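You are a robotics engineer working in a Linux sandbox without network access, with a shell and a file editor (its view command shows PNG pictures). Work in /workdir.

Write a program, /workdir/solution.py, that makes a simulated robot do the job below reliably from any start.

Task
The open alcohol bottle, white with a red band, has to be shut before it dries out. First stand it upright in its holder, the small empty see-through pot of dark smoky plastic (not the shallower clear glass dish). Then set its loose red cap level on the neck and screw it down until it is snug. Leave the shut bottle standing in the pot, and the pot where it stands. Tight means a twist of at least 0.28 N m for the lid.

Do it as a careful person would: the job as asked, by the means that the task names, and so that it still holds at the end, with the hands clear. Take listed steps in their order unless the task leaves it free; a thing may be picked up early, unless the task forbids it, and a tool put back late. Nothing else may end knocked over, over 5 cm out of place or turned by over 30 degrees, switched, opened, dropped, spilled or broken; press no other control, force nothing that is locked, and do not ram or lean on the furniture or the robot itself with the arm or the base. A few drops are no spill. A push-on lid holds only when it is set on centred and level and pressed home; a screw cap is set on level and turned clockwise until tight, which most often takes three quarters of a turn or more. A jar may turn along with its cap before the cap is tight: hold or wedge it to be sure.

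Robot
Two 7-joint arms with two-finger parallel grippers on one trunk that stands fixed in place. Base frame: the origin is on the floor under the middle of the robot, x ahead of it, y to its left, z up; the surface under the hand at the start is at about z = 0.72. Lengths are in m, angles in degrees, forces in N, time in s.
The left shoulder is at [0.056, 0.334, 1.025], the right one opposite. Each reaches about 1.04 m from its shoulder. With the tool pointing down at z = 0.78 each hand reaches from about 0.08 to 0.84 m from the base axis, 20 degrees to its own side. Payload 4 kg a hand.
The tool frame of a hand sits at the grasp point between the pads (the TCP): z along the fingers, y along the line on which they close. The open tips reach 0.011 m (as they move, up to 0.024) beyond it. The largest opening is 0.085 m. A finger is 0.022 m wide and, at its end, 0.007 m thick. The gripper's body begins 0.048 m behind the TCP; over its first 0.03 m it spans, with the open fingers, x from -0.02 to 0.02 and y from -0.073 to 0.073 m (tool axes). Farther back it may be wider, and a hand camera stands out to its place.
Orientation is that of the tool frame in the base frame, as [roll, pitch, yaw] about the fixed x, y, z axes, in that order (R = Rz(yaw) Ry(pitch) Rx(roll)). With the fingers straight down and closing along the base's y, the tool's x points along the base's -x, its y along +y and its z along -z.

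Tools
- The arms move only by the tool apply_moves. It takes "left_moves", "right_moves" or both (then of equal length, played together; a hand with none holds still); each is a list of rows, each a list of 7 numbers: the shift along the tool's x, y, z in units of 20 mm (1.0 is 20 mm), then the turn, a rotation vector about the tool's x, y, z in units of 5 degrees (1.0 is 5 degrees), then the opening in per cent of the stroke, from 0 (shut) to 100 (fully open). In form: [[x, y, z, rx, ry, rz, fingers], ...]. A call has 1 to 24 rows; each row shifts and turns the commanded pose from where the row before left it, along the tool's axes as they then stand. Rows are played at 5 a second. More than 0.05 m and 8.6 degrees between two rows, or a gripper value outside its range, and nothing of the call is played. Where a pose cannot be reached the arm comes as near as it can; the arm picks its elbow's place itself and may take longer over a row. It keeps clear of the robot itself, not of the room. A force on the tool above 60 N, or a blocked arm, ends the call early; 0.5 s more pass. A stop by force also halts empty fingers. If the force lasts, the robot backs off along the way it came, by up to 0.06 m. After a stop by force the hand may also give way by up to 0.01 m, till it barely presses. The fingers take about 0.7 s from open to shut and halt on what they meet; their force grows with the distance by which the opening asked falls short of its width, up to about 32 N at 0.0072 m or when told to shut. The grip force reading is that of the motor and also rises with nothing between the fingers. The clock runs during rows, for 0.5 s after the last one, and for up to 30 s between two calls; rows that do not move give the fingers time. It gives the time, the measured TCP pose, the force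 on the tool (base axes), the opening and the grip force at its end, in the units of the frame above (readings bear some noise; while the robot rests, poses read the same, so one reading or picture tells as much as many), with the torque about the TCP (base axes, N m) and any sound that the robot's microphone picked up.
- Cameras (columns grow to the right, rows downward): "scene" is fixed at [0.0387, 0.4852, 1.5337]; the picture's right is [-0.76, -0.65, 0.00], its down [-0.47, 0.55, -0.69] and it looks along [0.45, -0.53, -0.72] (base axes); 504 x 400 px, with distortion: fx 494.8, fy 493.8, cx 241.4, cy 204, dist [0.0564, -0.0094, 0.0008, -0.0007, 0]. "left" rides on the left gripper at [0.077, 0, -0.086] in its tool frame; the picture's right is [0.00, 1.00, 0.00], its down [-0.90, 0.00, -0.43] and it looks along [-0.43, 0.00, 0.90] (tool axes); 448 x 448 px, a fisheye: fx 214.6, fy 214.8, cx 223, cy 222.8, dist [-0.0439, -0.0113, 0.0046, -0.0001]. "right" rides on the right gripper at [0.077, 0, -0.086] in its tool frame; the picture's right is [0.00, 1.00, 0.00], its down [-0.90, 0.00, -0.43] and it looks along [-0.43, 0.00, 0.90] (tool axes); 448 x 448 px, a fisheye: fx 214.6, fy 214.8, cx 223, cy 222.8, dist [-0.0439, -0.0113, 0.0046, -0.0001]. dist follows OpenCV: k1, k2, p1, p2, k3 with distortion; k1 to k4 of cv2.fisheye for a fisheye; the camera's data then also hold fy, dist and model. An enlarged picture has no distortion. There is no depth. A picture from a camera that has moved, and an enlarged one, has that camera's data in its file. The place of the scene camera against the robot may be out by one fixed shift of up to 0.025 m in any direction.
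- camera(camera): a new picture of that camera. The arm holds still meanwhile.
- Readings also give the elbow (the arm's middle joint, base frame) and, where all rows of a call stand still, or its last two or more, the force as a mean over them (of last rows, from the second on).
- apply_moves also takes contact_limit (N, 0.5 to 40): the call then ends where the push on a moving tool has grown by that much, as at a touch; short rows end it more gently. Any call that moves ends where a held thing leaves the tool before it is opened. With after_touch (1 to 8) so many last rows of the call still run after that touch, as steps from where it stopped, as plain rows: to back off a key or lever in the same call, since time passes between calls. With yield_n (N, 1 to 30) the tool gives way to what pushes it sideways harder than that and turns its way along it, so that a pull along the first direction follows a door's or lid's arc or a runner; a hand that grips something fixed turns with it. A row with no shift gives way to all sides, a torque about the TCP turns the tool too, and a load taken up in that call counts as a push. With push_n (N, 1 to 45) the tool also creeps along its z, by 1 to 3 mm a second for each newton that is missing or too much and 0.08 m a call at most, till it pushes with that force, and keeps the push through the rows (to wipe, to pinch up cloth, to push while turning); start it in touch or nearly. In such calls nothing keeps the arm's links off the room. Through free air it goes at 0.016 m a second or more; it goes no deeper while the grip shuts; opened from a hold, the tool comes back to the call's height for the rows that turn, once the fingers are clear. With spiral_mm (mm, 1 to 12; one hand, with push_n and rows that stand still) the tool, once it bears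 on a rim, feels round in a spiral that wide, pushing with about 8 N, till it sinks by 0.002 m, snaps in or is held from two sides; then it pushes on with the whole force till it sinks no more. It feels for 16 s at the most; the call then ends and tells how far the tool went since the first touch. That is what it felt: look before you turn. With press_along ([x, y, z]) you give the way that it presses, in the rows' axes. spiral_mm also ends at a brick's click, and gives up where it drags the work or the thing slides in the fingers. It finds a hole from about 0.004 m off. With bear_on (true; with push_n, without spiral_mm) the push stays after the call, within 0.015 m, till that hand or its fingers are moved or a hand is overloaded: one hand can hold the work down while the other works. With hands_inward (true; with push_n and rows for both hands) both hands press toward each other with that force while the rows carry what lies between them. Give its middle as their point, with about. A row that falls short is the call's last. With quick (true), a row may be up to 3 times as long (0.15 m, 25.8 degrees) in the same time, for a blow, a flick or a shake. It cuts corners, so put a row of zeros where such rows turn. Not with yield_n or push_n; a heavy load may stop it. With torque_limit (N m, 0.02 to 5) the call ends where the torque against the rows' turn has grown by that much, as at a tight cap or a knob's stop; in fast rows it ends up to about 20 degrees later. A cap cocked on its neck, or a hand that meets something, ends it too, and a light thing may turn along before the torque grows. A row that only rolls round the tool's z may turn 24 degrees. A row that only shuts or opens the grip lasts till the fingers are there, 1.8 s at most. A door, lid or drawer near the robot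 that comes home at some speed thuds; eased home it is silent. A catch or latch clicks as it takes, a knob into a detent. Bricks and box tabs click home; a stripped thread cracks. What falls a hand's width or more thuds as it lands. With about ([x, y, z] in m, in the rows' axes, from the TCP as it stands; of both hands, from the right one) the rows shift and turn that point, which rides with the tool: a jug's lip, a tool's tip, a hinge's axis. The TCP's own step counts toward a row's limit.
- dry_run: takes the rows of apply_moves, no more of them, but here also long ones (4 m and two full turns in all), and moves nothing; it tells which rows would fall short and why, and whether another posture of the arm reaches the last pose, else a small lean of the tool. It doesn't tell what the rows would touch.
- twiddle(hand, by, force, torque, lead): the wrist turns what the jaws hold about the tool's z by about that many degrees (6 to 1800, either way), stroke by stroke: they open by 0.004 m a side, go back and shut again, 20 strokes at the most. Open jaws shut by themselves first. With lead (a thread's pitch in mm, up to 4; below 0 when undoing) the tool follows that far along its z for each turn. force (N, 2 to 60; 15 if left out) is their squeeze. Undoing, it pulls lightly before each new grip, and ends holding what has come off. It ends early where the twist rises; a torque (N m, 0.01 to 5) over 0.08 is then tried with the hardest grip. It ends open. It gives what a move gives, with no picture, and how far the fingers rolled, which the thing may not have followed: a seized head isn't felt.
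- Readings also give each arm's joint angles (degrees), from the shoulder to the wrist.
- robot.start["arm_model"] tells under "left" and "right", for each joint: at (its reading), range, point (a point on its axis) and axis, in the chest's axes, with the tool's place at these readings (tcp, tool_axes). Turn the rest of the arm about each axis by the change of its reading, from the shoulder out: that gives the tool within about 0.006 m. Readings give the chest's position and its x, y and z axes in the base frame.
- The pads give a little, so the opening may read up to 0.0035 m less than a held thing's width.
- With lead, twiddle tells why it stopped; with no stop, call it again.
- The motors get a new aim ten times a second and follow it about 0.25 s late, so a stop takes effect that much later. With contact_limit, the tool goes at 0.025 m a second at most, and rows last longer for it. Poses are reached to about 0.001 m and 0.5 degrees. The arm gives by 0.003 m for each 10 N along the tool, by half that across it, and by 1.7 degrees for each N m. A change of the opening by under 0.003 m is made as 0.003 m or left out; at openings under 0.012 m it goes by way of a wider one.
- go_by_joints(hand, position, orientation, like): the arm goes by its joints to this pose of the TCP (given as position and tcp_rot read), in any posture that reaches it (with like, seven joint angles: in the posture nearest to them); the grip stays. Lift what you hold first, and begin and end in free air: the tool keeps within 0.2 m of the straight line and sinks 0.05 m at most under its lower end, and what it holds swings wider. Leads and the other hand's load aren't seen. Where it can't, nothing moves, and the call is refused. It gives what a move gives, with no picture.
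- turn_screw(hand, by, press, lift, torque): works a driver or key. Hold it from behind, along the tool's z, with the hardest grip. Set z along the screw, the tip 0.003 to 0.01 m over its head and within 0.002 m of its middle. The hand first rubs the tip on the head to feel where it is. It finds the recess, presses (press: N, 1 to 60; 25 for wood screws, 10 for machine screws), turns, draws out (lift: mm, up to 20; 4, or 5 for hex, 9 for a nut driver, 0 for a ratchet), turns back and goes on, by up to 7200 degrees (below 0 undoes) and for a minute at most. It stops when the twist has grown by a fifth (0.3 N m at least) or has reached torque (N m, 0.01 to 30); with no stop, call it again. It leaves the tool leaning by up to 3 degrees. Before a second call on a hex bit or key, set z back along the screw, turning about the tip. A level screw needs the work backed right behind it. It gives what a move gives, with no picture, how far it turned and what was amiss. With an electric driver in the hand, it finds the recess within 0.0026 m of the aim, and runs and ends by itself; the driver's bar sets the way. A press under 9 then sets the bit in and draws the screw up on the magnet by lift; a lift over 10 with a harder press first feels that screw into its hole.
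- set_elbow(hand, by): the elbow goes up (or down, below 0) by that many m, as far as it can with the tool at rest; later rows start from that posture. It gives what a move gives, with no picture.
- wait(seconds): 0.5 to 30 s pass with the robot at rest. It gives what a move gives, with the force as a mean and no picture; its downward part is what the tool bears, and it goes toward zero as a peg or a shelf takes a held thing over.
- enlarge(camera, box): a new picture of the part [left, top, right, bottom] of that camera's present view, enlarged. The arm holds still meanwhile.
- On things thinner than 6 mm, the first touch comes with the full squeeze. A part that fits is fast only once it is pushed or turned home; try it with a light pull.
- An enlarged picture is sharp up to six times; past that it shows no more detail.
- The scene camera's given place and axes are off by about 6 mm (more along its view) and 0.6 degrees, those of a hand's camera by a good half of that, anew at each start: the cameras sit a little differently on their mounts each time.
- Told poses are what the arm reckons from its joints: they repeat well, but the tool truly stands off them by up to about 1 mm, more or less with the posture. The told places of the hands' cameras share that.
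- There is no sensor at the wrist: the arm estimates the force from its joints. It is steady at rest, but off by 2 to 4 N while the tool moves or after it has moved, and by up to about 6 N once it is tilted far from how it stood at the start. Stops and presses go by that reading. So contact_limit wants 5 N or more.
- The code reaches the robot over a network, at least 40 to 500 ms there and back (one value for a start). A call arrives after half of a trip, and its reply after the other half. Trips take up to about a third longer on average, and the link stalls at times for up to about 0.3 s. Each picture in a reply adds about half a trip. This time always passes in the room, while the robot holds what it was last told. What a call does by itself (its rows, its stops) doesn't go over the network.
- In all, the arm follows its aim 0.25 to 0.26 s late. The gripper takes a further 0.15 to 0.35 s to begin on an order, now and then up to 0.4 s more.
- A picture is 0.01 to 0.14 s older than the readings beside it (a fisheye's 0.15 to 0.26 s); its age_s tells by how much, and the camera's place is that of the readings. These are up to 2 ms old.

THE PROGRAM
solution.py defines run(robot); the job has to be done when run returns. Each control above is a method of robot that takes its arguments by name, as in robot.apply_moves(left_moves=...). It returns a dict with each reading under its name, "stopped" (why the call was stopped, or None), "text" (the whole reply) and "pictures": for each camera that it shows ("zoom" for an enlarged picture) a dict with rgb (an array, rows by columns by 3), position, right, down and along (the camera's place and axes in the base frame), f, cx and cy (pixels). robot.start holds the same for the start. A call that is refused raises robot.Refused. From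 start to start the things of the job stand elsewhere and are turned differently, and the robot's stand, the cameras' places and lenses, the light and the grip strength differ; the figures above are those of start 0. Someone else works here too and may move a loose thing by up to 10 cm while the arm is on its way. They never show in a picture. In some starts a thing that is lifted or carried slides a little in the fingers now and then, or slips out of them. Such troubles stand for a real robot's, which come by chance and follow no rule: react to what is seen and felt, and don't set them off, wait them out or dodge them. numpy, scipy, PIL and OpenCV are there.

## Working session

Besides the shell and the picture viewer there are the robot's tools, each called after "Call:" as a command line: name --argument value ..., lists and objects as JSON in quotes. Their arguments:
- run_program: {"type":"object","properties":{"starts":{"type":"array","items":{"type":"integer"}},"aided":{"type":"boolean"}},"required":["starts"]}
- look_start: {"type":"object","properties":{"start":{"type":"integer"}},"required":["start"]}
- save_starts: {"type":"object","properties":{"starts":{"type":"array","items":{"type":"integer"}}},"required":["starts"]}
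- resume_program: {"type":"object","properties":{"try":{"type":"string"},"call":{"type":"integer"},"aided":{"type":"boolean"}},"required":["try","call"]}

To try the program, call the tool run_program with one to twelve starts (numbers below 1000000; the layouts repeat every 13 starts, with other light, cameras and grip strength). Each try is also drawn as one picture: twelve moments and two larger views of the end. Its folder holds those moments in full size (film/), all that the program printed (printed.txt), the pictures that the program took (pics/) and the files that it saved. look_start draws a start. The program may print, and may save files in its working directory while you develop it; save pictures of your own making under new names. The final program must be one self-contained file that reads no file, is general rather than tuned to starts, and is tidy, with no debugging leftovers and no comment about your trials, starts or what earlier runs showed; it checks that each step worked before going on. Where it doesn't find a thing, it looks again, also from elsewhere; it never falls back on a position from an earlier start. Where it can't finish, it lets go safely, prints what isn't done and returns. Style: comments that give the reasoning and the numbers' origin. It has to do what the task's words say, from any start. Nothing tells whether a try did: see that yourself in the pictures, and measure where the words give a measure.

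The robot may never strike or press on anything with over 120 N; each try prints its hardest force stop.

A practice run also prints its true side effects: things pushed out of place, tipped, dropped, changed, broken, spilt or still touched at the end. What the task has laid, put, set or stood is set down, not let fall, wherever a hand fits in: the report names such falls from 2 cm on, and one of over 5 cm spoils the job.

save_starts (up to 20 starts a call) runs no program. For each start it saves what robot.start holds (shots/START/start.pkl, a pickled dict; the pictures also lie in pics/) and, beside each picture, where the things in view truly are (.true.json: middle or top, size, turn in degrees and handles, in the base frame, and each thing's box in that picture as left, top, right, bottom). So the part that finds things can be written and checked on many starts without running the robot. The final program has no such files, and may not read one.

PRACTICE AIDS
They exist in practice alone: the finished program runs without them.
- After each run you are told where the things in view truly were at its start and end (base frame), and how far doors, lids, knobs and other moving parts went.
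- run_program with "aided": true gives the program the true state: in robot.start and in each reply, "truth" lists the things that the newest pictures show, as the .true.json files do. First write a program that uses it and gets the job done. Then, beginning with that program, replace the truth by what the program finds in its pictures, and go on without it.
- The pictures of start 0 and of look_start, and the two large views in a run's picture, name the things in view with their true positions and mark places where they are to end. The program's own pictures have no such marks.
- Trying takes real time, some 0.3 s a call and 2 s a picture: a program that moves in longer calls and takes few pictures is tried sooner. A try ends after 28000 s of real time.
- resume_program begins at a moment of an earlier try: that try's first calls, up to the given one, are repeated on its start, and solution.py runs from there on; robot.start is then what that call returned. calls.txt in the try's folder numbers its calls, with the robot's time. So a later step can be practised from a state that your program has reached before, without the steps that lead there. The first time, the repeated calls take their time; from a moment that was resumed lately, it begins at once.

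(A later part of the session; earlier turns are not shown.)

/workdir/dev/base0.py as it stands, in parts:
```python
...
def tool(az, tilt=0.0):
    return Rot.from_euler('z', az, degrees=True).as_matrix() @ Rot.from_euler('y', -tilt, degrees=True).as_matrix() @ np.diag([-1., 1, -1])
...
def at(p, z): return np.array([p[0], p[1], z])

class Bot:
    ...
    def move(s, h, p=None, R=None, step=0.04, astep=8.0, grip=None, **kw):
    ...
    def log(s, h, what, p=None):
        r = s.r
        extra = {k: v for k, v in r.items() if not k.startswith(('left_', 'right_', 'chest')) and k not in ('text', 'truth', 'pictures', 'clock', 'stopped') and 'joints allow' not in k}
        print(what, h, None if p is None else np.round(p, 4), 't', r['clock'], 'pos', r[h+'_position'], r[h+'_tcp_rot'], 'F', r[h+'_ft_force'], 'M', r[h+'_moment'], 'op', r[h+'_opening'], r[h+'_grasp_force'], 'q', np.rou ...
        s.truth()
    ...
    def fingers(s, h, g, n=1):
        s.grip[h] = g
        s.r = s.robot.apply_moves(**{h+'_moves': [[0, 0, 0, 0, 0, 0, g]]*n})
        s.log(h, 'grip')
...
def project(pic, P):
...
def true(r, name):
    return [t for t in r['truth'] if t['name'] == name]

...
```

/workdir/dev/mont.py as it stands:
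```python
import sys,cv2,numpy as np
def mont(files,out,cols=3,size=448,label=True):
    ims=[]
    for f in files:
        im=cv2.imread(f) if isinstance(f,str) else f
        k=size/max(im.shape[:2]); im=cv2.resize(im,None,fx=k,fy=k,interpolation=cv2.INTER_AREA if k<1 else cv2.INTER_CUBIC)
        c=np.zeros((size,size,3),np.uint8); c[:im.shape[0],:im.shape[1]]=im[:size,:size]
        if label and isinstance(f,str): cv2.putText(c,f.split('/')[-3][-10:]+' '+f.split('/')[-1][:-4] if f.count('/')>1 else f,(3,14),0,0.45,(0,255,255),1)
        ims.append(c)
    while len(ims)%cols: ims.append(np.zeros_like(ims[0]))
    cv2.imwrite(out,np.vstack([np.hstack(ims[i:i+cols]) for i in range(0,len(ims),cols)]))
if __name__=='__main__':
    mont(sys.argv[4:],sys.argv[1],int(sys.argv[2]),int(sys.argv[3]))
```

```bash
cd /workdir; cut -c1-400 runs/006_start3/printed.txt | head -36; ls runs/006_start3/pics | grep png; python3 dev/mont.py view/m.png 4 380 $(ls runs/006_start3/pics/*.png | grep -v 000_)
```

```text
move right [ 0.4  -0.42  1.05] t 1.8 pos [0.3991, -0.4206, 1.0504] [179.5, -0.2, 135.1] F [0.2, -0.2, 0.2] M [0.3, 0.13, -0.18] op 0.0852 0.0 q [-65, 14, -60, 97, 12, 76, 137] el [0.0931, -0.4199, 1.435]   {}
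      TRUE [('alc', [0.398, -0.043, 0.794], 168.0, 0), ('smo', [0.439, 0.247, 0.745], -30.0, 0)]
move left [ 0.398 -0.043  0.98 ] t 4.0 pos [0.3983, -0.0435, 0.9791] [179.8, 0.1, -179.9] F [0.8, 0.5, -0.3] M [-0.02, 0.1, -0.06] op 0.0852 0.1 q [25, 35, -40, 78, 23, 74, 114] el [0.2799, 0.2349, 1.3711]   {}
      TRUE [('alc', [0.398, -0.043, 0.794], 168.0, 0), ('lid', [0.42, -0.12, 0.728], 90.0, 0)]
move left [ 0.398 -0.043  0.825] t 6.9 pos [0.3974, -0.0435, 0.8249] [-180.0, 0.0, 180.0] F [-1.1, -0.6, -0.5] M [0.11, -0.15, 0.17] op 0.0852 0.0 q [27, 46, -35, 91, 31, 53, 107] el [0.3279, 0.1988, 1.3219]   {}
      TRUE [('alc', [0.398, -0.043, 0.794], 168.0, 0), ('lid', [0.42, -0.12, 0.728], 90.0, 0), ('smo', [0.439, 0.247, 0.745], -30.0, 0)]
grip left None t 9.1 pos [0.3978, -0.0433, 0.825] [-180.0, 0.0, 180.0] F [-1.0, -0.7, -0.4] M [0.12, -0.16, 0.19] op 0.0496 23.2 q [27, 46, -35, 91, 31, 53, 107] el [0.328, 0.2001, 1.322]   {}
      TRUE [('alc', [0.398, -0.043, 0.794], 168.0, 0), ('lid', [0.42, -0.12, 0.728], 90.0, 0), ('smo', [0.439, 0.247, 0.745], -30.0, 0)]
move left [ 0.398 -0.043  0.89 ] t 11.2 pos [0.3976, -0.0429, 0.8902] [-180.0, 0.0, -179.9] F [-0.8, 0.2, -1.6] M [0.2, 0.01, 0.18] op 0.0496 23.6 q [26, 40, -38, 87, 27, 61, 110] el [0.307, 0.22, 1.347]   {}
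      TRUE [('alc', [0.398, -0.043, 0.859], 168.0, 0), ('lid', [0.42, -0.12, 0.728], 90.0, 0), ('smo', [0.439, 0.247, 0.745], -30.0, 0)]
move left [0.439 0.247 0.89 ] t 14.9 pos [0.4388, 0.2467, 0.8899] [-179.9, 0.0, -179.9] F [0.2, -0.1, -1.6] M [0.08, 0.11, 0.18] op 0.0496 23.3 q [-18, 28, -42, 110, 24, 50, 144] el [0.245, 0.3969, 1.3969]   {}
      TRUE [('alc', [0.439, 0.247, 0.859], 168.0, 0), ('smo', [0.439, 0.247, 0.745], -30.0, 0)]
move left [0.439 0.247 0.82 ] t 18.9 pos [0.4386, 0.2461, 0.8287] [-180.0, 0.1, 180.0] F [0.7, 0.4, 2.0] M [0.06, 0.13, 0.09] op 0.0492 22.9 q [-13, 35, -36, 114, 31, 41, 138] el [0.2879, 0.391, 1.3727] STOP stopped in row 15 (left hand): the force on the tool changed by as much as was asked; the commanded pose now lies on the row's line, as far along as the tool got {'stopped in row 15 (left hand
      TRUE [('alc', [0.439, 0.246, 0.798], 168.0, 0), ('smo', [0.439, 0.247, 0.745], -30.0, 0)]
grip left None t 20.4 pos [0.4386, 0.2461, 0.8287] [-180.0, 0.0, -179.9] F [1.1, 0.1, 1.5] M [0.05, 0.1, 0.09] op 0.0852 0.0 q [-13, 35, -36, 114, 31, 41, 138] el [0.2879, 0.391, 1.3727]   {}
      TRUE [('alc', [0.439, 0.246, 0.798], 168.0, 0), ('smo', [0.439, 0.247, 0.745], -30.0, 0)]
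move left [0.439 0.247 0.98 ] t 22.0 pos [0.4388, 0.2477, 0.9799] [-180.0, 0.2, 180.0] F [-0.1, 0.3, -0.1] M [0.07, -0.03, 0.14] op 0.0848 0.0 q [-23, 21, -48, 101, 17, 65, 150] el [0.192, 0.3951, 1.4189]   {}
      TRUE [('alc', [0.439, 0.246, 0.798], 168.0, 0), ('smo', [0.439, 0.247, 0.745], -30.0, 0)]
move left [ 0.42 -0.12  0.98] t 25.4 pos [0.421, -0.1194, 0.9809] [-180.0, 0.1, 180.0] F [-0.5, -0.1, 0.1] M [0.23, -0.12, 0.17] op 0.0512 0.0 q [33, 45, -41, 60, 28, 83, 112] el [0.3101, 0.1729, 1.325]   {}
      TRUE [('alc', [0.439, 0.246, 0.798], 168.0, 0), ('lid', [0.42, -0.12, 0.728], 90.0, 0)]
move left [ 0.42 -0.12  0.8 ] t 27.9 pos [0.4198, -0.1202, 0.8001] [-180.0, 0.0, -180.0] F [0.7, -0.7, 1.1] M [0.02, 0.03, 0.04] op 0.0512 0.1 q [34, 56, -36, 75, 34, 60, 106] el [0.3512, 0.144, 1.2649]   {}
      TRUE [('alc', [0.439, 0.246, 0.798], 168.0, 0), ('lid', [0.42, -0.12, 0.728], 90.0, 0)]
move left [ 0.42  -0.12   0.746] t 29.8 pos [0.42, -0.1208, 0.7458] [-180.0, 0.1, -180.0] F [0.0, 0.4, 0.1] M [0.13, 0.05, 0.2] op 0.0512 0.1 q [34, 60, -34, 76, 36, 54, 104] el [0.3629, 0.1289, 1.237]   {}
      TRUE [('alc', [0.439, 0.246, 0.798], 168.0, 0), ('lid', [0.42, -0.12, 0.728], 90.0, 0)]
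grip left None t 31.8 pos [0.4199, -0.1204, 0.7455] [-180.0, 0.1, -180.0] F [-0.1, 0.4, 0.2] M [0.13, 0.04, 0.2] op 0.0296 24.4 q [34, 60, -34, 77, 36, 54, 104] el [0.3629, 0.13, 1.2369]   {}
      TRUE [('alc', [0.439, 0.246, 0.798], 168.0, 0), ('lid', [0.42, -0.12, 0.728], 90.0, 0)]
move left [ 0.42 -0.12  0.95] t 34.4 pos [0.4206, -0.12, 0.9501] [-180.0, 0.0, -180.0] F [1.0, -1.0, 0.3] M [0.18, 0.04, 0.3] op 0.0296 23.6 q [33, 46, -40, 64, 28, 79, 111] el [0.3159, 0.1711, 1.3179]   {}
      TRUE [('alc', [0.439, 0.246, 0.798], 168.0, 0), ('lid', [0.42, -0.12, 0.933], 90.0, 0)]
move left [0.439 0.246 0.95 ] t 37.2 pos [0.4388, 0.2469, 0.9499] [179.8, -0.1, 179.9] F [0.3, -0.8, 0.8] M [0.32, -0.05, 0.18] op 0.0296 23.4 q [-23, 24, -48, 104, 20, 61, 147] el [0.2121, 0.4009, 1.411]   {}
      TRUE [('alc', [0.439, 0.246, 0.798], 168.0, 0), ('lid', [0.439, 0.247, 0.932], 90.0, 0), ('smo', [0.439, 0.247, 0.745], -30.0, 0)]
move left [0.439 0.246 0.915] t 38.2 pos [0.4386, 0.2456, 0.9141] [179.8, -0.2, 180.0] F [-0.1, 0.2, 1.3] M [-0.07, -0.02, 0.12] op 0.0296 23.7 q [-20, 27, -46, 108, 24, 55, 144] el [0.2341, 0.4021, 1.4009]   {}
      TRUE [('alc', [0.439, 0.246, 0.798], 168.0, 0), ('lid', [0.439, 0.246, 0.897], 90.0, 0), ('smo', [0.439, 0.247, 0.745], -30.0, 0)]
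move left [0.439 0.246 0.875] t 43.1 pos [0.4392, 0.2461, 0.8881] [179.7, -0.2, 180.0] F [-0.3, 0.5, 1.2] M [-0.11, 0.1, 0.25] op 0.0296 23.2 q [-19, 30, -44, 110, 26, 51, 142] el [0.2511, 0.4031, 1.3931] STOP stopped in row 17 (left hand): the force on the tool changed by as much as was asked; the commanded pose now lies on the row's line, as far along as the tool got {'stopped in row 17 (left ha
      TRUE [('alc', [0.439, 0.246, 0.798], 168.0, 0), ('lid', [0.439, 0.246, 0.87], 90.0, 0), ('smo', [0.439, 0.247, 0.745], -30.0, 0)]
grip left None t 45.2 pos [0.4393, 0.246, 0.8881] [179.8, -0.2, 180.0] F [0.1, 0.3, 0.8] M [-0.14, 0.11, 0.25] op 0.0508 0.0 q [-19, 30, -44, 110, 26, 51, 142] el [0.2511, 0.4031, 1.3931]   {}
      TRUE [('alc', [0.439, 0.247, 0.798], 168.0, 0), ('lid', [0.439, 0.247, 0.87], 90.0, 0), ('smo', [0.439, 0.247, 0.745], -30.0, 0)]
000_left.png
000_right.png
000_scene.png
006_left.png
010_left.png
018_left.png
021_left.png
022_zoom.png
027_left.png
028_zoom.png
031_left.png
032_zoom.png
035_left.png
036_zoom.png
043_right.png
044_zoom.png
045_left.png
046_scene.png
```

View /workdir/view/m.png

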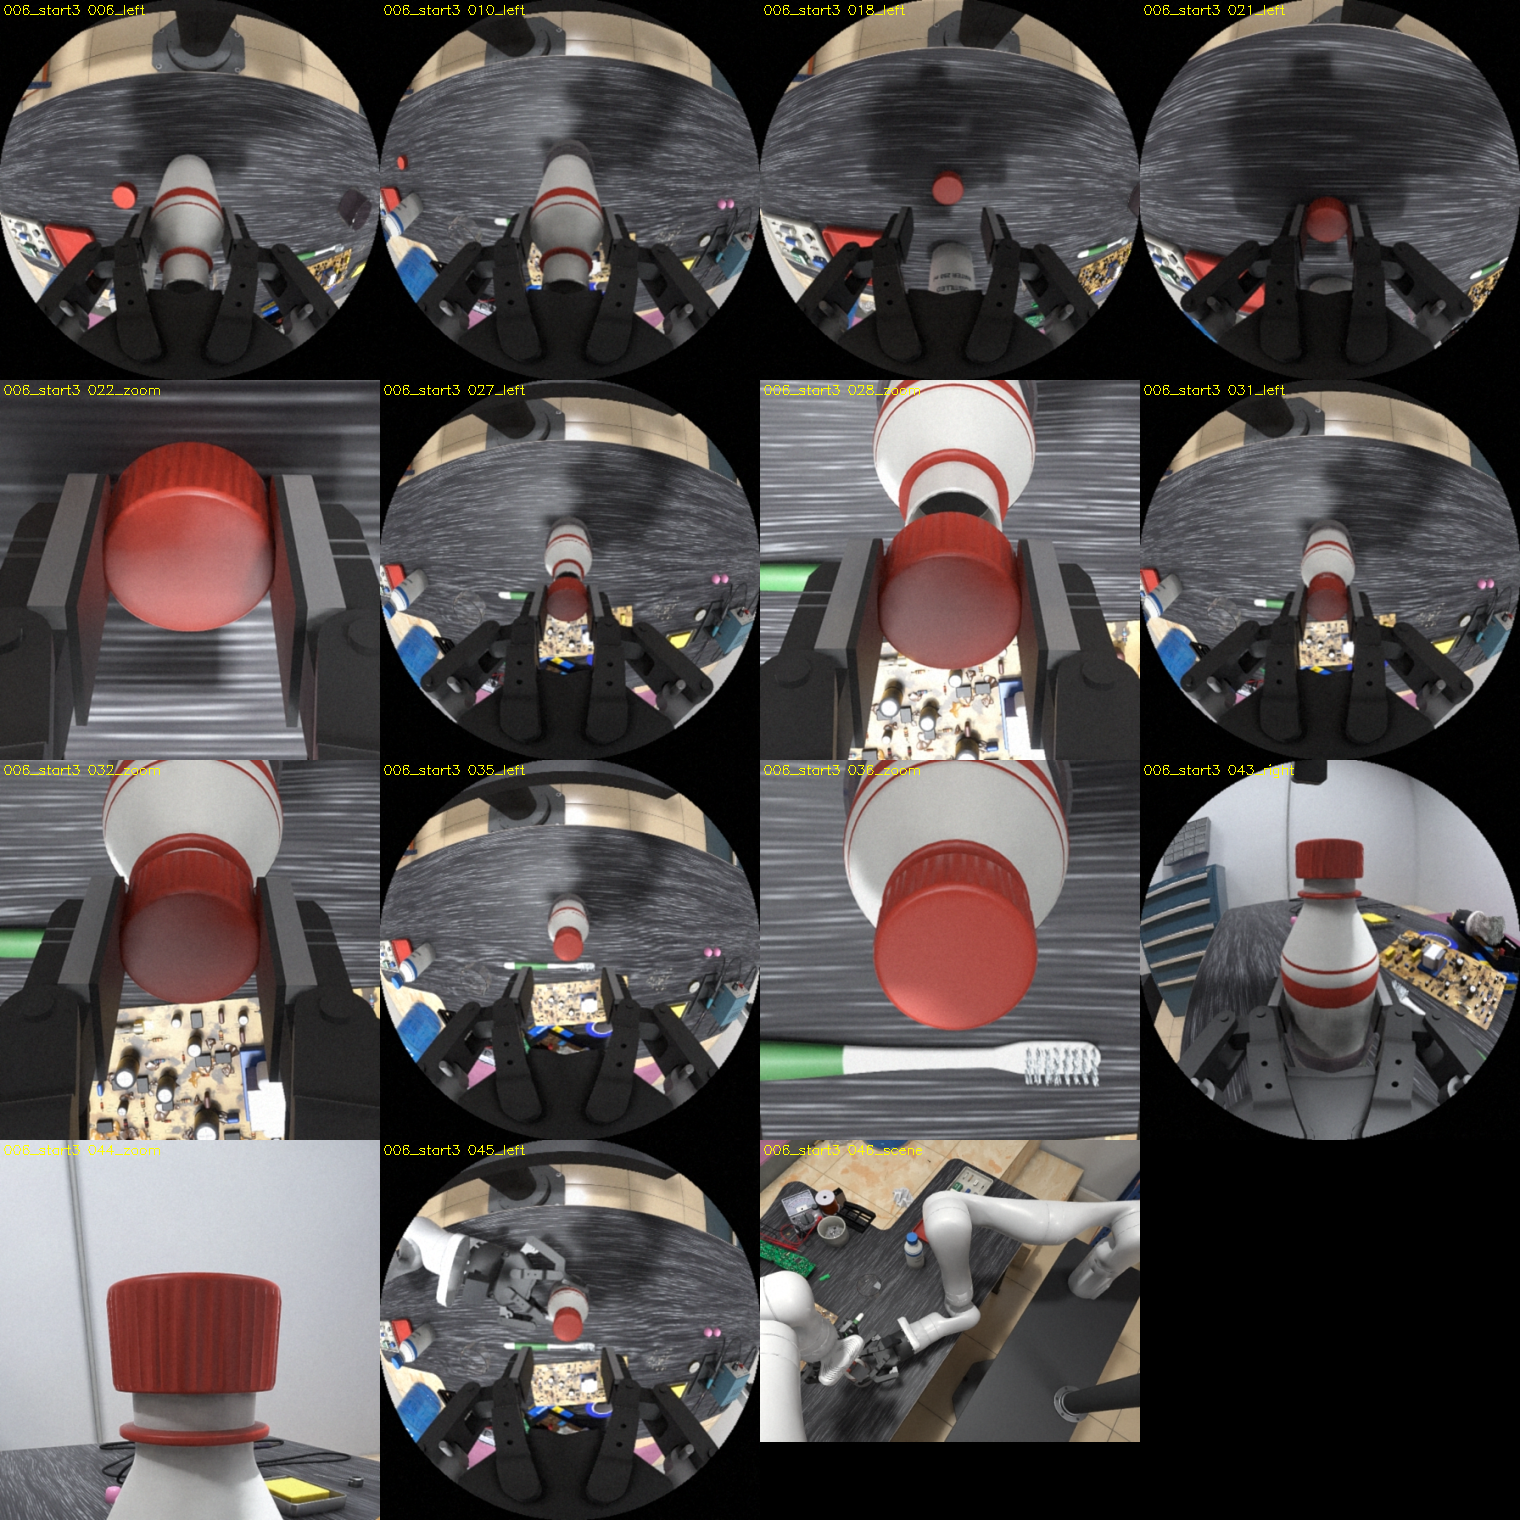

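```bash
cd /workdir; tail -32 runs/006_start3/calls.txt | head -12; cat > dev/e4.py <<'E'
def run(robot):
    b = Bot(robot)
    H, C = 'right', 'left'
    b.grip[C] = 60
    def zoom(h, P, half):
        r = robot.camera(camera=h); pic = r['pictures'][h]
        u, v = np.clip(project(pic, P)[0], half, 447-half)
        r = robot.enlarge(camera=h, box=[int(u-half), int(v-half), int(u+half), int(v+half)])
    p = np.array([0.439, 0.246, 0.87])
    b.move(C, at(p, 0.95), tool(90))
    b.move(C, at(p, 0.95), tool(150))
    b.move(C, at(p, 0.8875), step=0.015)
    for i in range(6):
        b.r = robot.twiddle(hand=C, by=120, force=15, torque=0.35, lead=3); b.log(C, 'twiddle'); print(b.r['text'] if i in (0,5) else '')
        zoom(H, at(p, 0.865), 70)
E
cat dev/base0.py dev/kin.py dev/e4.py > solution.py
```

```text
31 56.3 s go_by_joints
32 58.0 s apply_moves
33 60.1 s apply_moves
34 62.3 s apply_moves
35 62.6 s camera
36 62.9 s enlarge
37 63.2 s camera
38 63.6 s camera
39 63.9 s dry_run
40 64.1 s dry_run
41 64.3 s dry_run
42 64.6 s dry_run
```

Call:
resume_program --try "006_start3" --call 38 --aided true

```text
start 3: the program ran to its end; ended at 150 s after 21 calls; force stops 0; side effects: spirit flask is still touched; picture: runs/007_start3/film.png
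truly, at the start (base frame, m): alcohol bottle middle [0.398, -0.043, 0.794], turned 168.0 degrees; dark jar top [0.439, 0.247, 0.724], turned -30.0 degrees; lid middle [0.524, -0.115, 0.863], turned -90.0 degrees; distilled water bottle middle [0.524, -0.115, 0.794], turned -90.0 degrees; red parts tray middle [0.539, -0.245, 0.729], turned 90.0 degrees; lid middle [0.42, -0.12, 0.728], turned 90.0 degrees; smoky plastic pot middle [0.439, 0.247, 0.745], turned -30.0 degrees; board scrubbing brush middle [0.552, 0.205, 0.728], turned 90.0 degrees; disc thermostat middle [0.514, -0.355, 0.729], turned 90.0 degrees; blue spare relay middle [0.567, -0.355, 0.732], turned 90.0 degrees; scorched short fuse middle [0.608, 0.208, 0.728], turned 97.0 degrees; yellow power board middle [0.636, 0.272, 0.753], turned 97.0 degrees; glass dish middle [0.582, 0.035, 0.737], turned 90.0 degrees; grey AA cell middle [0.506, -0.418, 0.731], turned 90.0 degrees; blue AA cell middle [0.534, -0.418, 0.731], turned 90.0 degrees; nine volt battery middle [0.571, -0.418, 0.733], turned 90.0 degrees
truly, at the end (base frame, m): alcohol bottle middle [0.439, 0.246, 0.798], turned 170.0 degrees; dark jar top [0.439, 0.247, 0.724], turned -30.0 degrees; lid middle [0.439, 0.246, 0.868], turned -178.0 degrees; smoky plastic pot middle [0.439, 0.247, 0.745], turned -30.0 degrees; board scrubbing brush middle [0.552, 0.205, 0.728], turned 90.0 degrees; scorched short fuse middle [0.608, 0.208, 0.728], turned 97.0 degrees; yellow power board middle [0.636, 0.272, 0.753], turned 97.0 degrees; glass dish middle [0.582, 0.035, 0.737], turned 90.0 degrees; blue tape roll middle [0.713, 0.336, 0.735], turned 90.0 degrees; flux paste box middle [0.744, 0.201, 0.735], turned 138.0 degrees; wire clip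 jaw middle [0.722, 0.085, 0.726], turned to -0.0 degrees (shut 0.0, open 26.0); distilled water bottle middle [0.524, -0.115, 0.794], turned -90.0 degrees; lid middle [0.524, -0.115, 0.863], turned -90.0 degrees; pink knob middle [0.52, 0.6, 0.728], turned 90.0 degrees; dusting brush middle [0.809, 0.285, 0.793], turned -107.0 degrees; open tin of tip tinner middle [0.625, 0.59, 0.726], turned 90.0 degrees
truly, parts that move: wire clip jaw turns from 0 (shut) to 26 (open) degrees: -0 at the start, -0 to -0 on the way, -0 at the end
 F [-0.1, 0.0, -0.3] M [0.03, -0.2, 0.13] op 0.0444 0.2 q [-28, 37, -60, 110, 38, 56, 121] el [0.2742, 0.4529, 1.3649] STOP the twist at the wrist rose to the torque asked for {'fingers rolled': 11.0, 'strokes': 2}
      TRUE [('alc', [0.439, 0.246, 0.798], 169.0, 0), ('lid', [0.439, 0.246, 0.868], -173.0, 0), ('smo', [0.439, 0.247, 0.745], -30.0, 0)]

twiddle left None t 123.6 pos [0.4392, 0.2462, 0.8843] [-179.7, -0.3, -174.5] F [1.4, -0.2, -0.1] M [0.03, 0.28, 0.03] op 0.0444 0.1 q [-28, 37, -61, 110, 39, 57, 124] el [0.277, 0.4572, 1.3629] STOP the twist at the wrist rose to the torque asked for {'fingers rolled': 1.0, 'strokes': 2}
      TRUE [('alc', [0.439, 0.246, 0.798], 169.0, 0), ('lid', [0.439, 0.246, 0.868], -176.0, 0), ('smo', [0.439, 0.247, 0.745], -30.0, 0)]

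twiddle left None t 136.5 pos [0.4393, 0.246, 0.8844] [-179.7, -0.4, -177.5] F [-1.0, -0.2, 0.8] M [0.11, -0.16, -0.01] op 0.0444 0.1 q [-28, 38, -62, 110, 39, 57, 127] el [0.279, 0.459, 1.361] STOP the twist at the wrist rose to the torque asked for {'fingers rolled': 1.0, 'strokes': 2}
      TRUE [('alc', [0.439, 0.246, 0.798], 169.0, 0), ('lid', [0.439, 0.246, 0.868], -178.0, 0), ('smo', [0.439, 0.247, 0.745], -30.0, 0)]

twiddle left None t 149.1 pos [0.4398, 0.2459, 0.8846] [-179.9, -0.3, 179.6] F [0.5, 0.8, 1.1] M [0.09, -0.1, 0.18] op 0.0444 0.0 q [-29, 38, -62, 110, 40, 58, 129] el [0.2799, 0.4599, 1.3589] STOP the twist at the wrist rose to the torque asked for {'fingers rolled': 2.0, 'strokes': 2}
      TRUE [('alc', [0.439, 0.246, 0.798], 170.0, 0), ('lid', [0.439, 0.246, 0.867], -178.0, 0), ('smo', [0.439, 0.247, 0.745], -30.0, 0)]
clock: 149.1
left_position: [0.4398, 0.2459, 0.8846]
left_tcp_rot: [-179.9, -0.3, 179.6]
left_ft_force: [0.5, 0.8, 1.1]
left_mean force: [0.56, 0.86, 1.14]
left_moment: [0.09, -0.1, 0.18]
left_opening: 0.0444
left_grasp_force: 0.0
left_joint angles: [-28.6, 38.1, -62.0, 109.5, 39.9, 57.7, 128.8]
left_elbow: [0.2799, 0.4599, 1.3589]
right_position: [0.437, 0.2418, 0.795]
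right_tcp_rot: [-13.9, -90.0, -101.3]
right_ft_force: [2.0, 5.3, 1.2]
right_mean force: [1.8, 5.67, 1.45]
right_moment: [-0.34, -0.27, -0.28]
right_opening: 0.0484
right_grasp_force: 22.8
right_joint angles: [38.0, 80.6, -14.9, 106.6, 23.5, -90.4, 16.2]
right_elbow: [0.39, -0.0789, 1.0949]
chest position: [-0.0001, 0.0, 1.0247]
chest axes: [[1.0, 0.0, 0.0], [0.0, 1.0, 0.0], [0.0, 0.0, 1.0]]
fingers rolled: 2.0
strokes: 2
stopped: the twist at the wrist rose to the torque asked for
```

```bash
cd /workdir; grep -E "^(move|twid|  )" runs/007_start3/printed.txt | cut -c1-400; python3 dev/mont.py view/m.png 3 400 $(ls runs/007_start3/pics/*zoom.png | tail -6)
```

```text
move left [0.439 0.246 0.95 ] t 66.8 pos [0.4388, 0.2455, 0.9498] [-179.9, -0.6, -89.7] F [0.6, -0.9, 0.2] M [0.23, 0.0, 0.08] op 0.0508 0.1 q [-8, 19, -27, 105, 9, 58, 68] el [0.192, 0.3561, 1.4228]   {}
      TRUE [('alc', [0.439, 0.246, 0.798], 168.0, 0), ('smo', [0.439, 0.247, 0.745], -30.0, 0), ('lid', [0.439, 0.246, 0.871], 90.0, 0)]
move left [0.439 0.246 0.95 ] t 69.1 pos [0.4384, 0.2459, 0.9499] [-180.0, -0.2, -29.6] F [-0.3, -0.2, 0.9] M [0.05, -0.23, 0.12] op 0.0508 0.0 q [2, 18, -14, 105, 5, 58, 12] el [0.1851, 0.3318, 1.427]   {}
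      TRUE [('alc', [0.439, 0.246, 0.798], 168.0, 0), ('smo', [0.439, 0.247, 0.745], -30.0, 0), ('lid', [0.439, 0.246, 0.871], 90.0, 0)]
move left [0.439  0.246  0.8875] t 70.9 pos [0.439, 0.246, 0.8876] [180.0, -0.1, -29.8] F [0.1, 0.5, 1.3] M [0.0, 0.05, 0.26] op 0.0508 0.0 q [3, 23, -13, 111, 7, 46, 11] el [0.224, 0.3271, 1.412]   {}
      TRUE [('alc', [0.439, 0.246, 0.798], 168.0, 0), ('lid', [0.439, 0.246, 0.871], 90.0, 0), ('smo', [0.439, 0.247, 0.745], -30.0, 0)]
twiddle left None t 79.1 pos [0.4392, 0.2463, 0.886] [-179.8, -0.1, -149.8] F [0.0, -0.1, 0.0] M [0.14, -0.18, 0.05] op 0.0444 0.1 q [-19, 30, -44, 110, 26, 50, 112] el [0.251, 0.404, 1.393]   {'fingers rolled': 120.0, 'strokes': 2}
      TRUE [('alc', [0.439, 0.246, 0.798], 168.0, 0), ('lid', [0.439, 0.246, 0.869], -30.0, 0), ('smo', [0.439, 0.247, 0.745], -30.0, 0)]
twiddle left None t 97.2 pos [0.4389, 0.2463, 0.8844] [-179.7, -0.1, -149.8] F [-0.6, -0.6, 0.8] M [0.15, -0.11, 0.14] op 0.0444 0.0 q [-25, 34, -55, 110, 34, 54, 104] el [0.2651, 0.436, 1.3769]   {'fingers rolled': 120.0, 'strokes': 3}
      TRUE [('alc', [0.439, 0.246, 0.798], 169.0, 0), ('lid', [0.439, 0.246, 0.868], -150.0, 0), ('smo', [0.439, 0.247, 0.745], -30.0, 0)]
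twiddle left None t 110.6 pos [0.439, 0.2461, 0.8843] [-179.7, -0.2, -170.3] F [-0.1, 0.0, -0.3] M [0.03, -0.2, 0.13] op 0.0444 0.2 q [-28, 37, -60, 110, 38, 56, 121] el [0.2742, 0.4529, 1.3649] STOP the twist at the wrist rose to the torque asked for {'fingers rolled': 11.0, 'strokes': 2}
      TRUE [('alc', [0.439, 0.246, 0.798], 169.0, 0), ('lid', [0.439, 0.246, 0.868], -173.0, 0), ('smo', [0.439, 0.247, 0.745], -30.0, 0)]
twiddle left None t 123.6 pos [0.4392, 0.2462, 0.8843] [-179.7, -0.3, -174.5] F [1.4, -0.2, -0.1] M [0.03, 0.28, 0.03] op 0.0444 0.1 q [-28, 37, -61, 110, 39, 57, 124] el [0.277, 0.4572, 1.3629] STOP the twist at the wrist rose to the torque asked for {'fingers rolled': 1.0, 'strokes': 2}
      TRUE [('alc', [0.439, 0.246, 0.798], 169.0, 0), ('lid', [0.439, 0.246, 0.868], -176.0, 0), ('smo', [0.439, 0.247, 0.745], -30.0, 0)]
twiddle left None t 136.5 pos [0.4393, 0.246, 0.8844] [-179.7, -0.4, -177.5] F [-1.0, -0.2, 0.8] M [0.11, -0.16, -0.01] op 0.0444 0.1 q [-28, 38, -62, 110, 39, 57, 127] el [0.279, 0.459, 1.361] STOP the twist at the wrist rose to the torque asked for {'fingers rolled': 1.0, 'strokes': 2}
      TRUE [('alc', [0.439, 0.246, 0.798], 169.0, 0), ('lid', [0.439, 0.246, 0.868], -178.0, 0), ('smo', [0.439, 0.247, 0.745], -30.0, 0)]
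twiddle left None t 149.1 pos [0.4398, 0.2459, 0.8846] [-179.9, -0.3, 179.6] F [0.5, 0.8, 1.1] M [0.09, -0.1, 0.18] op 0.0444 0.0 q [-29, 38, -62, 110, 40, 58, 129] el [0.2799, 0.4599, 1.3589] STOP the twist at the wrist rose to the torque asked for {'fingers rolled': 2.0, 'strokes': 2}
      TRUE [('alc', [0.439, 0.246, 0.798], 170.0, 0), ('lid', [0.439, 0.246, 0.867], -178.0, 0), ('smo', [0.439, 0.247, 0.745], -30.0, 0)]
```

View /workdir/view/m.png

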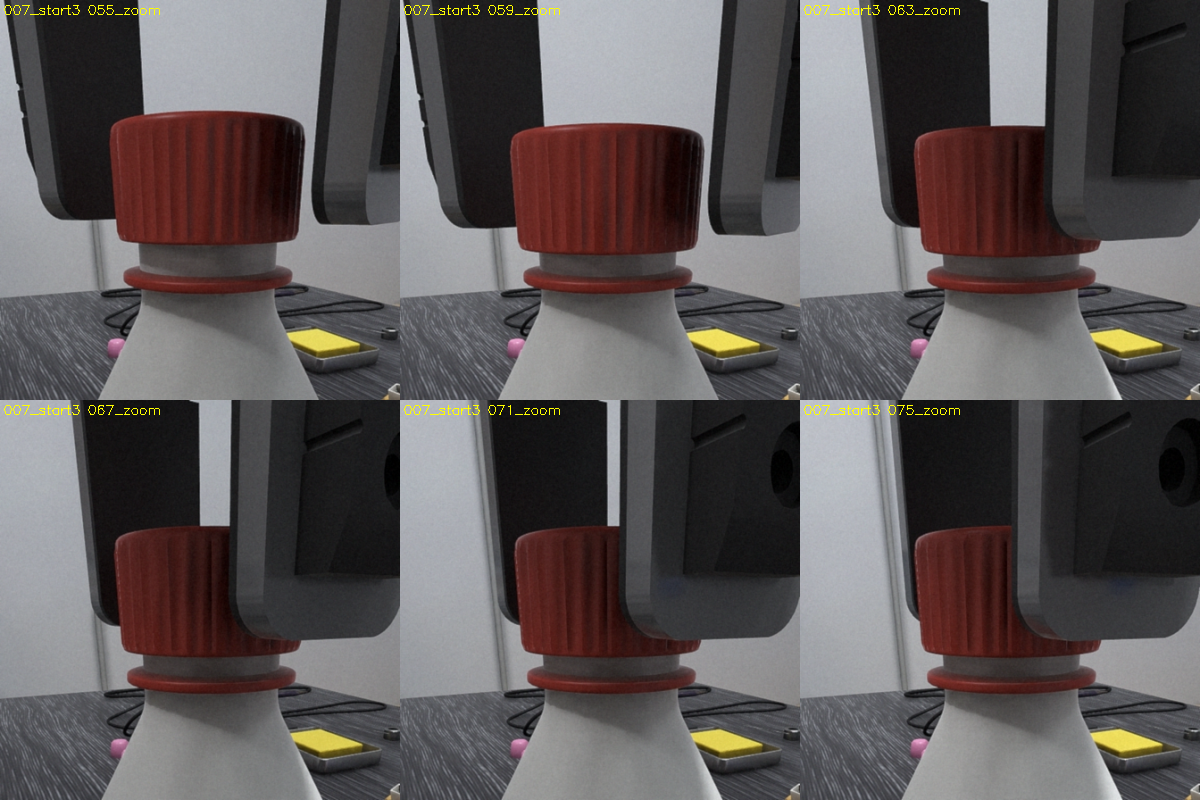

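```bash
cd /workdir; cat > dev/e4.py <<'E'
def run(robot):
    b = Bot(robot)
    H, C = 'right', 'left'
    b.grip[C] = 60
    p = np.array([0.439, 0.246, 0.87])
    b.move(C, at(p, 0.95), tool(120))
    b.move(C, at(p, 0.95), tool(250))
    b.move(C, at(p, 0.8875), step=0.015)
    def rep(a):
        r = b.r
        lid = [t for t in r['truth'] if t['name'] == 'lid' and t['centre'][1] > 0.1][0]; bo = true(r, 'alcohol bottle')[0]
        print('REP', a, 'yaw', r[C+'_tcp_rot'][2], 'z', r[C+'_position'][2], 'lid', lid['yaw'], lid['centre'][2], 'bot', bo['yaw'], 'Mc', r[C+'_moment'], 'Mh', r[H+'_moment'], 'Fc', r[C+'_ft_force'], 'Fh', r[H+'_ft_force'], r[C+'_grasp_force'], r[C+'_opening'])
    rep(0)
    b.fingers(C, 0); rep(0)
    for a in list(range(30, 241, 30))+list(range(244, 300, 2)):
        b.move(C, at(p, 0.8875-0.004*min(a, 270)/360), tool(250-a), astep=6); rep(a)
    b.fingers(C, 60); rep(0)
E
sed -i 's/> 0.05:/> 0.25:/' dev/base0.py
cat dev/base0.py dev/kin.py dev/e4.py > solution.py
```

```text
(no output)
```

Call:
resume_program --try "006_start3" --call 38 --aided true

```text
start 3: the program ran to its end; ended at 117 s after 41 calls; force stops 0; side effects: spirit flask is still touched; picture: runs/008_start3/film.png
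truly, at the start (base frame, m): alcohol bottle middle [0.398, -0.043, 0.794], turned 168.0 degrees; dark jar top [0.439, 0.247, 0.724], turned -30.0 degrees; lid middle [0.524, -0.115, 0.863], turned -90.0 degrees; distilled water bottle middle [0.524, -0.115, 0.794], turned -90.0 degrees; red parts tray middle [0.539, -0.245, 0.729], turned 90.0 degrees; lid middle [0.42, -0.12, 0.728], turned 90.0 degrees; smoky plastic pot middle [0.439, 0.247, 0.745], turned -30.0 degrees; board scrubbing brush middle [0.552, 0.205, 0.728], turned 90.0 degrees; disc thermostat middle [0.514, -0.355, 0.729], turned 90.0 degrees; blue spare relay middle [0.567, -0.355, 0.732], turned 90.0 degrees; scorched short fuse middle [0.608, 0.208, 0.728], turned 97.0 degrees; yellow power board middle [0.636, 0.272, 0.753], turned 97.0 degrees; glass dish middle [0.582, 0.035, 0.737], turned 90.0 degrees; grey AA cell middle [0.506, -0.418, 0.731], turned 90.0 degrees; blue AA cell middle [0.534, -0.418, 0.731], turned 90.0 degrees; nine volt battery middle [0.571, -0.418, 0.733], turned 90.0 degrees
truly, at the end (base frame, m): alcohol bottle middle [0.439, 0.246, 0.798], turned 168.0 degrees; dark jar top [0.439, 0.247, 0.724], turned -30.0 degrees; lid middle [0.439, 0.246, 0.868], turned -180.0 degrees; smoky plastic pot middle [0.439, 0.247, 0.745], turned -30.0 degrees; board scrubbing brush middle [0.552, 0.205, 0.728], turned 90.0 degrees; scorched short fuse middle [0.608, 0.208, 0.728], turned 97.0 degrees; yellow power board middle [0.636, 0.272, 0.753], turned 97.0 degrees; glass dish middle [0.582, 0.035, 0.737], turned 90.0 degrees; blue tape roll middle [0.713, 0.336, 0.735], turned 90.0 degrees; flux paste box middle [0.744, 0.201, 0.735], turned 138.0 degrees; wire clip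 jaw middle [0.722, 0.085, 0.726], turned to -0.0 degrees (shut 0.0, open 26.0); distilled water bottle middle [0.524, -0.115, 0.794], turned -90.0 degrees; lid middle [0.524, -0.115, 0.863], turned -90.0 degrees; pink knob middle [0.52, 0.6, 0.728], turned 90.0 degrees; dusting brush middle [0.809, 0.285, 0.793], turned -107.0 degrees; open tin of tip tinner middle [0.625, 0.59, 0.726], turned 90.0 degrees
truly, parts that move: wire clip jaw turns from 0 (shut) to 26 (open) degrees: -0 at the start, -0 to -0 on the way, -0 at the end
move left [0.439  0.246  0.8845] t 112.4 pos [0.4391, 0.2458, 0.8836] [-179.9, 0.4, 139.1] F [-0.5, 0.9, 3.1] M [0.07, -0.11, 0.47] op 0.0296 23.9 q [-32, 42, -69, 110, 46, 61, 163] el [0.2929, 0.485, 1.3389]   {}
      TRUE [('alc', [0.439, 0.246, 0.798], 168.0, 0), ('lid', [0.439, 0.246, 0.867], 179.0, 0), ('smo', [0.439, 0.247, 0.745], -30.0, 0)]
REP 292 yaw 139.1 z 0.8836 lid 179.0 0.867 bot 168.0 Mc [0.07, -0.11, 0.47] Mh [-0.24, -0.3, -0.93] Fc [-0.5, 0.9, 3.1] Fh [1.0, 5.4, 2.4] 23.9 0.0296
move left [0.439  0.246  0.8845] t 113.4 pos [0.4388, 0.2459, 0.8836] [-179.9, 0.3, 136.9] F [-0.3, 0.8, 3.7] M [0.09, -0.25, 0.42] op 0.0296 23.7 q [-32, 43, -71, 110, 47, 62, 164] el [0.2961, 0.4898, 1.3349]   {}
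      TRUE [('alc', [0.439, 0.246, 0.798], 168.0, 0), ('lid', [0.439, 0.246, 0.867], 179.0, 0), ('smo', [0.439, 0.247, 0.745], -30.0, 0)]
REP 294 yaw 136.9 z 0.8836 lid 179.0 0.867 bot 168.0 Mc [0.09, -0.25, 0.42] Mh [-0.24, -0.26, -0.81] Fc [-0.3, 0.8, 3.7] Fh [0.9, 5.3, 2.5] 23.7 0.0296
move left [0.439  0.246  0.8845] t 114.3 pos [0.4387, 0.2461, 0.8835] [-179.9, 0.3, 134.9] F [-0.2, 0.6, 0.4] M [0.12, -0.14, 0.57] op 0.0292 23.4 q [-32, 44, -71, 110, 47, 62, 166] el [0.2971, 0.4909, 1.3329]   {}
      TRUE [('alc', [0.439, 0.246, 0.798], 168.0, 0), ('lid', [0.439, 0.246, 0.868], 179.0, 0), ('smo', [0.439, 0.247, 0.745], -30.0, 0)]
REP 296 yaw 134.9 z 0.8835 lid 179.0 0.868 bot 168.0 Mc [0.12, -0.14, 0.57] Mh [-0.21, -0.32, -0.81] Fc [-0.2, 0.6, 0.4] Fh [0.7, 5.7, 2.1] 23.4 0.0292
move left [0.439  0.246  0.8845] t 115.2 pos [0.4387, 0.2462, 0.8835] [-180.0, 0.3, 133.1] F [-0.2, -0.1, 0.7] M [0.01, -0.02, 0.62] op 0.0292 23.7 q [-33, 45, -73, 110, 49, 64, 166] el [0.302, 0.498, 1.326]   {}
      TRUE [('alc', [0.439, 0.246, 0.798], 168.0, 0), ('lid', [0.439, 0.246, 0.868], 179.0, 0), ('smo', [0.439, 0.247, 0.745], -30.0, 0)]
REP 298 yaw 133.1 z 0.8835 lid 179.0 0.868 bot 168.0 Mc [0.01, -0.02, 0.62] Mh [-0.18, -0.31, -0.82] Fc [-0.2, -0.1, 0.7] Fh [0.9, 6.0, 1.3] 23.7 0.0292
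grip left None t 116.5 pos [0.4385, 0.2465, 0.8828] [-179.9, 0.3, 131.9] F [0.6, 0.5, 0.7] M [-0.04, 0.05, 0.05] op 0.0516 0.0 q [-33, 45, -73, 110, 49, 64, 167] el [0.3029, 0.4989, 1.3241]   {}
      TRUE [('alc', [0.439, 0.246, 0.798], 168.0, 0), ('lid', [0.439, 0.246, 0.868], -180.0, 0), ('smo', [0.439, 0.247, 0.745], -30.0, 0)]
REP 0 yaw 131.9 z 0.8828 lid -180.0 0.868 bot 168.0 Mc [-0.04, 0.05, 0.05] Mh [-0.35, -0.22, -0.19] Fc [0.6, 0.5, 0.7] Fh [1.3, 5.3, 2.4] 0.0 0.0516
```

```bash
cd /workdir; grep -E "^REP" runs/008_start3/printed.txt | cut -c1-220
```

```text
REP 0 yaw 69.9 z 0.887 lid 90.0 0.871 bot 168.0 Mc [0.13, -0.1, 0.13] Mh [-0.27, -0.11, -0.25] Fc [-0.4, -0.6, 0.4] Fh [1.4, 5.8, 1.5] 0.0 0.0508
REP 0 yaw 69.9 z 0.8872 lid 91.0 0.87 bot 168.0 Mc [0.18, -0.03, 0.24] Mh [-0.29, -0.15, -0.23] Fc [0.4, -0.9, 1.0] Fh [1.3, 6.0, 1.5] 24.3 0.0292
REP 30 yaw 40.0 z 0.8869 lid 61.0 0.87 bot 168.0 Mc [-0.16, 0.07, 0.17] Mh [-0.28, -0.09, -0.3] Fc [1.3, 1.2, 1.0] Fh [1.4, 5.9, 1.4] 23.5 0.0292
REP 60 yaw 9.9 z 0.8865 lid 31.0 0.87 bot 168.0 Mc [0.19, -0.27, 0.01] Mh [-0.2, -0.22, -0.15] Fc [-1.1, -0.3, 1.7] Fh [2.3, 5.8, 1.1] 23.6 0.0292
REP 90 yaw -19.9 z 0.8861 lid 1.0 0.87 bot 168.0 Mc [0.09, 0.17, 0.17] Mh [-0.33, -0.24, -0.3] Fc [-1.3, 1.2, 4.1] Fh [1.9, 3.9, 1.1] 24.2 0.0292
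REP 120 yaw -50.0 z 0.8857 lid -29.0 0.869 bot 168.0 Mc [0.18, 0.17, 0.11] Mh [-0.22, -0.18, -0.28] Fc [0.1, 0.7, 4.0] Fh [1.9, 3.1, 1.4] 24.5 0.0292
REP 150 yaw -79.9 z 0.8854 lid -59.0 0.869 bot 168.0 Mc [0.08, 0.0, 0.15] Mh [-0.22, -0.27, -0.28] Fc [-0.9, 0.7, 2.6] Fh [1.4, 3.2, 1.6] 23.9 0.0292
REP 180 yaw -109.8 z 0.8851 lid -89.0 0.869 bot 168.0 Mc [0.43, 0.25, 0.12] Mh [-0.16, -0.31, -0.21] Fc [1.0, -1.0, 4.0] Fh [1.5, 3.3, 0.6] 23.5 0.0292
REP 210 yaw -139.8 z 0.8847 lid -119.0 0.868 bot 168.0 Mc [0.35, 0.11, 0.09] Mh [-0.42, -0.38, -0.31] Fc [0.0, -0.3, 2.7] Fh [1.2, 4.0, 1.7] 23.6 0.0292
REP 240 yaw -169.9 z 0.8844 lid -149.0 0.868 bot 168.0 Mc [0.06, -0.13, 0.23] Mh [-0.29, -0.14, -0.47] Fc [0.7, 0.7, 3.4] Fh [0.5, 3.8, 1.0] 23.8 0.0292
REP 244 yaw -174.0 z 0.8843 lid -153.0 0.868 bot 168.0 Mc [-0.02, -0.01, 0.15] Mh [-0.23, -0.19, -0.52] Fc [0.4, 1.0, 2.9] Fh [0.5, 4.4, 0.7] 23.5 0.0292
REP 246 yaw -175.8 z 0.8843 lid -155.0 0.868 bot 168.0 Mc [0.14, 0.04, 0.18] Mh [-0.17, -0.17, -0.63] Fc [0.2, 0.8, 4.4] Fh [0.6, 4.5, 1.1] 23.4 0.0292
REP 248 yaw -177.9 z 0.8843 lid -157.0 0.868 bot 168.0 Mc [0.06, -0.16, 0.31] Mh [-0.17, -0.25, -0.6] Fc [1.0, 0.7, 4.1] Fh [1.0, 5.2, 1.5] 23.5 0.0292
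REP 250 yaw -179.7 z 0.8843 lid -159.0 0.868 bot 168.0 Mc [0.37, 0.05, 0.34] Mh [-0.27, -0.27, -0.63] Fc [0.6, 0.3, 4.2] Fh [0.9, 5.0, 1.3] 23.2 0.0292
REP 252 yaw 178.7 z 0.8843 lid -161.0 0.868 bot 168.0 Mc [0.15, 0.02, 0.41] Mh [-0.26, -0.23, -0.65] Fc [0.9, 0.0, 4.0] Fh [0.9, 4.9, 1.4] 23.6 0.0292
REP 254 yaw 176.6 z 0.8842 lid -163.0 0.868 bot 168.0 Mc [0.19, -0.04, 0.43] Mh [-0.23, -0.23, -0.68] Fc [0.4, -0.6, 2.9] Fh [1.0, 4.8, 1.3] 23.3 0.0292
REP 256 yaw 174.6 z 0.8842 lid -165.0 0.868 bot 168.0 Mc [0.2, -0.16, 0.37] Mh [-0.29, -0.23, -0.71] Fc [0.1, 0.5, 3.4] Fh [1.1, 5.2, 1.3] 23.7 0.0292
REP 258 yaw 172.4 z 0.8842 lid -167.0 0.868 bot 168.0 Mc [0.29, 0.07, 0.53] Mh [-0.17, -0.27, -0.73] Fc [0.2, -0.4, 3.3] Fh [0.8, 5.9, 0.9] 24.0 0.0292
REP 260 yaw 170.8 z 0.8842 lid -168.0 0.868 bot 168.0 Mc [0.17, -0.09, 0.65] Mh [-0.17, -0.28, -0.77] Fc [0.3, -0.4, 3.4] Fh [0.2, 5.6, 1.0] 23.9 0.0292
REP 262 yaw 168.5 z 0.8841 lid -169.0 0.868 bot 168.0 Mc [0.01, 0.01, 0.43] Mh [-0.14, -0.27, -0.84] Fc [0.2, 0.9, 4.3] Fh [-0.3, 5.4, 1.4] 24.1 0.0292
REP 264 yaw 166.6 z 0.8841 lid -170.0 0.868 bot 168.0 Mc [-0.13, -0.12, 0.38] Mh [-0.14, -0.23, -0.88] Fc [-1.0, 1.0, 4.0] Fh [0.1, 5.8, 1.0] 23.7 0.0292
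REP 266 yaw 164.8 z 0.8841 lid -171.0 0.868 bot 168.0 Mc [0.03, -0.29, 0.4] Mh [-0.15, -0.23, -0.91] Fc [-0.8, 0.1, 4.5] Fh [0.2, 5.8, 1.0] 23.8 0.0292
REP 268 yaw 163.1 z 0.8841 lid -172.0 0.868 bot 168.0 Mc [0.17, -0.23, 0.61] Mh [-0.18, -0.24, -0.92] Fc [-0.3, -0.4, 4.0] Fh [0.2, 5.9, 1.0] 23.6 0.0292
REP 270 yaw 160.9 z 0.884 lid -174.0 0.868 bot 168.0 Mc [-0.03, -0.15, 0.51] Mh [-0.05, -0.26, -0.95] Fc [-0.2, 0.3, 3.2] Fh [0.4, 6.2, 0.9] 23.7 0.0292
REP 272 yaw 158.9 z 0.884 lid -175.0 0.868 bot 168.0 Mc [0.11, -0.17, 0.7] Mh [-0.14, -0.28, -1.02] Fc [-0.5, -0.7, 4.0] Fh [-0.1, 5.9, 1.2] 23.9 0.0288
REP 274 yaw 156.8 z 0.884 lid -177.0 0.868 bot 168.0 Mc [0.11, -0.05, 0.77] Mh [-0.17, -0.19, -1.02] Fc [-0.2, 0.1, 3.1] Fh [-0.3, 5.7, 2.1] 23.5 0.0288
REP 276 yaw 155.2 z 0.884 lid -178.0 0.868 bot 168.0 Mc [0.04, -0.1, 0.65] Mh [-0.27, -0.21, -1.08] Fc [-0.4, 0.1, 4.3] Fh [0.1, 5.8, 1.3] 23.8 0.0288
REP 278 yaw 152.9 z 0.8839 lid 179.0 0.867 bot 168.0 Mc [-0.02, -0.06, 0.51] Mh [-0.1, -0.39, -0.88] Fc [-0.3, 0.4, 4.6] Fh [0.9, 5.5, 1.3] 23.9 0.0288
REP 280 yaw 151.3 z 0.8839 lid 179.0 0.867 bot 167.0 Mc [0.02, -0.21, 0.76] Mh [-0.16, -0.36, -0.95] Fc [-1.1, 0.5, 4.6] Fh [0.8, 5.4, 1.6] 23.8 0.0288
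REP 282 yaw 149.4 z 0.8839 lid 179.0 0.867 bot 167.0 Mc [0.1, -0.11, 0.71] Mh [-0.18, -0.36, -1.01] Fc [-0.5, 0.0, 4.7] Fh [0.8, 5.5, 1.6] 23.9 0.0292
REP 284 yaw 147.4 z 0.8838 lid 179.0 0.867 bot 167.0 Mc [0.06, -0.08, 0.73] Mh [-0.22, -0.33, -1.0] Fc [-0.6, 0.5, 4.7] Fh [1.0, 5.6, 1.6] 24.0 0.0292
REP 286 yaw 145.1 z 0.8838 lid 179.0 0.867 bot 167.0 Mc [0.24, -0.08, 0.74] Mh [-0.18, -0.38, -0.96] Fc [0.3, -0.6, 4.5] Fh [1.4, 6.0, 1.4] 23.7 0.0296
REP 288 yaw 143.3 z 0.8837 lid 179.0 0.867 bot 167.0 Mc [0.15, 0.03, 0.51] Mh [-0.05, -0.38, -0.97] Fc [1.1, 0.0, 4.9] Fh [1.4, 6.1, 1.3] 24.1 0.0296
REP 290 yaw 141.2 z 0.8837 lid 179.0 0.867 bot 168.0 Mc [0.14, -0.03, 0.65] Mh [-0.16, -0.33, -0.94] Fc [0.0, -0.1, 4.0] Fh [1.4, 6.2, 1.6] 24.4 0.0296
REP 292 yaw 139.1 z 0.8836 lid 179.0 0.867 bot 168.0 Mc [0.07, -0.11, 0.47] Mh [-0.24, -0.3, -0.93] Fc [-0.5, 0.9, 3.1] Fh [1.0, 5.4, 2.4] 23.9 0.0296
REP 294 yaw 136.9 z 0.8836 lid 179.0 0.867 bot 168.0 Mc [0.09, -0.25, 0.42] Mh [-0.24, -0.26, -0.81] Fc [-0.3, 0.8, 3.7] Fh [0.9, 5.3, 2.5] 23.7 0.0296
REP 296 yaw 134.9 z 0.8835 lid 179.0 0.868 bot 168.0 Mc [0.12, -0.14, 0.57] Mh [-0.21, -0.32, -0.81] Fc [-0.2, 0.6, 0.4] Fh [0.7, 5.7, 2.1] 23.4 0.0292
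REP 298 yaw 133.1 z 0.8835 lid 179.0 0.868 bot 168.0 Mc [0.01, -0.02, 0.62] Mh [-0.18, -0.31, -0.82] Fc [-0.2, -0.1, 0.7] Fh [0.9, 6.0, 1.3] 23.7 0.0292
REP 0 yaw 131.9 z 0.8828 lid -180.0 0.868 bot 168.0 Mc [-0.04, 0.05, 0.05] Mh [-0.35, -0.22, -0.19] Fc [0.6, 0.5, 0.7] Fh [1.3, 5.3, 2.4] 0.0 0.0516
```

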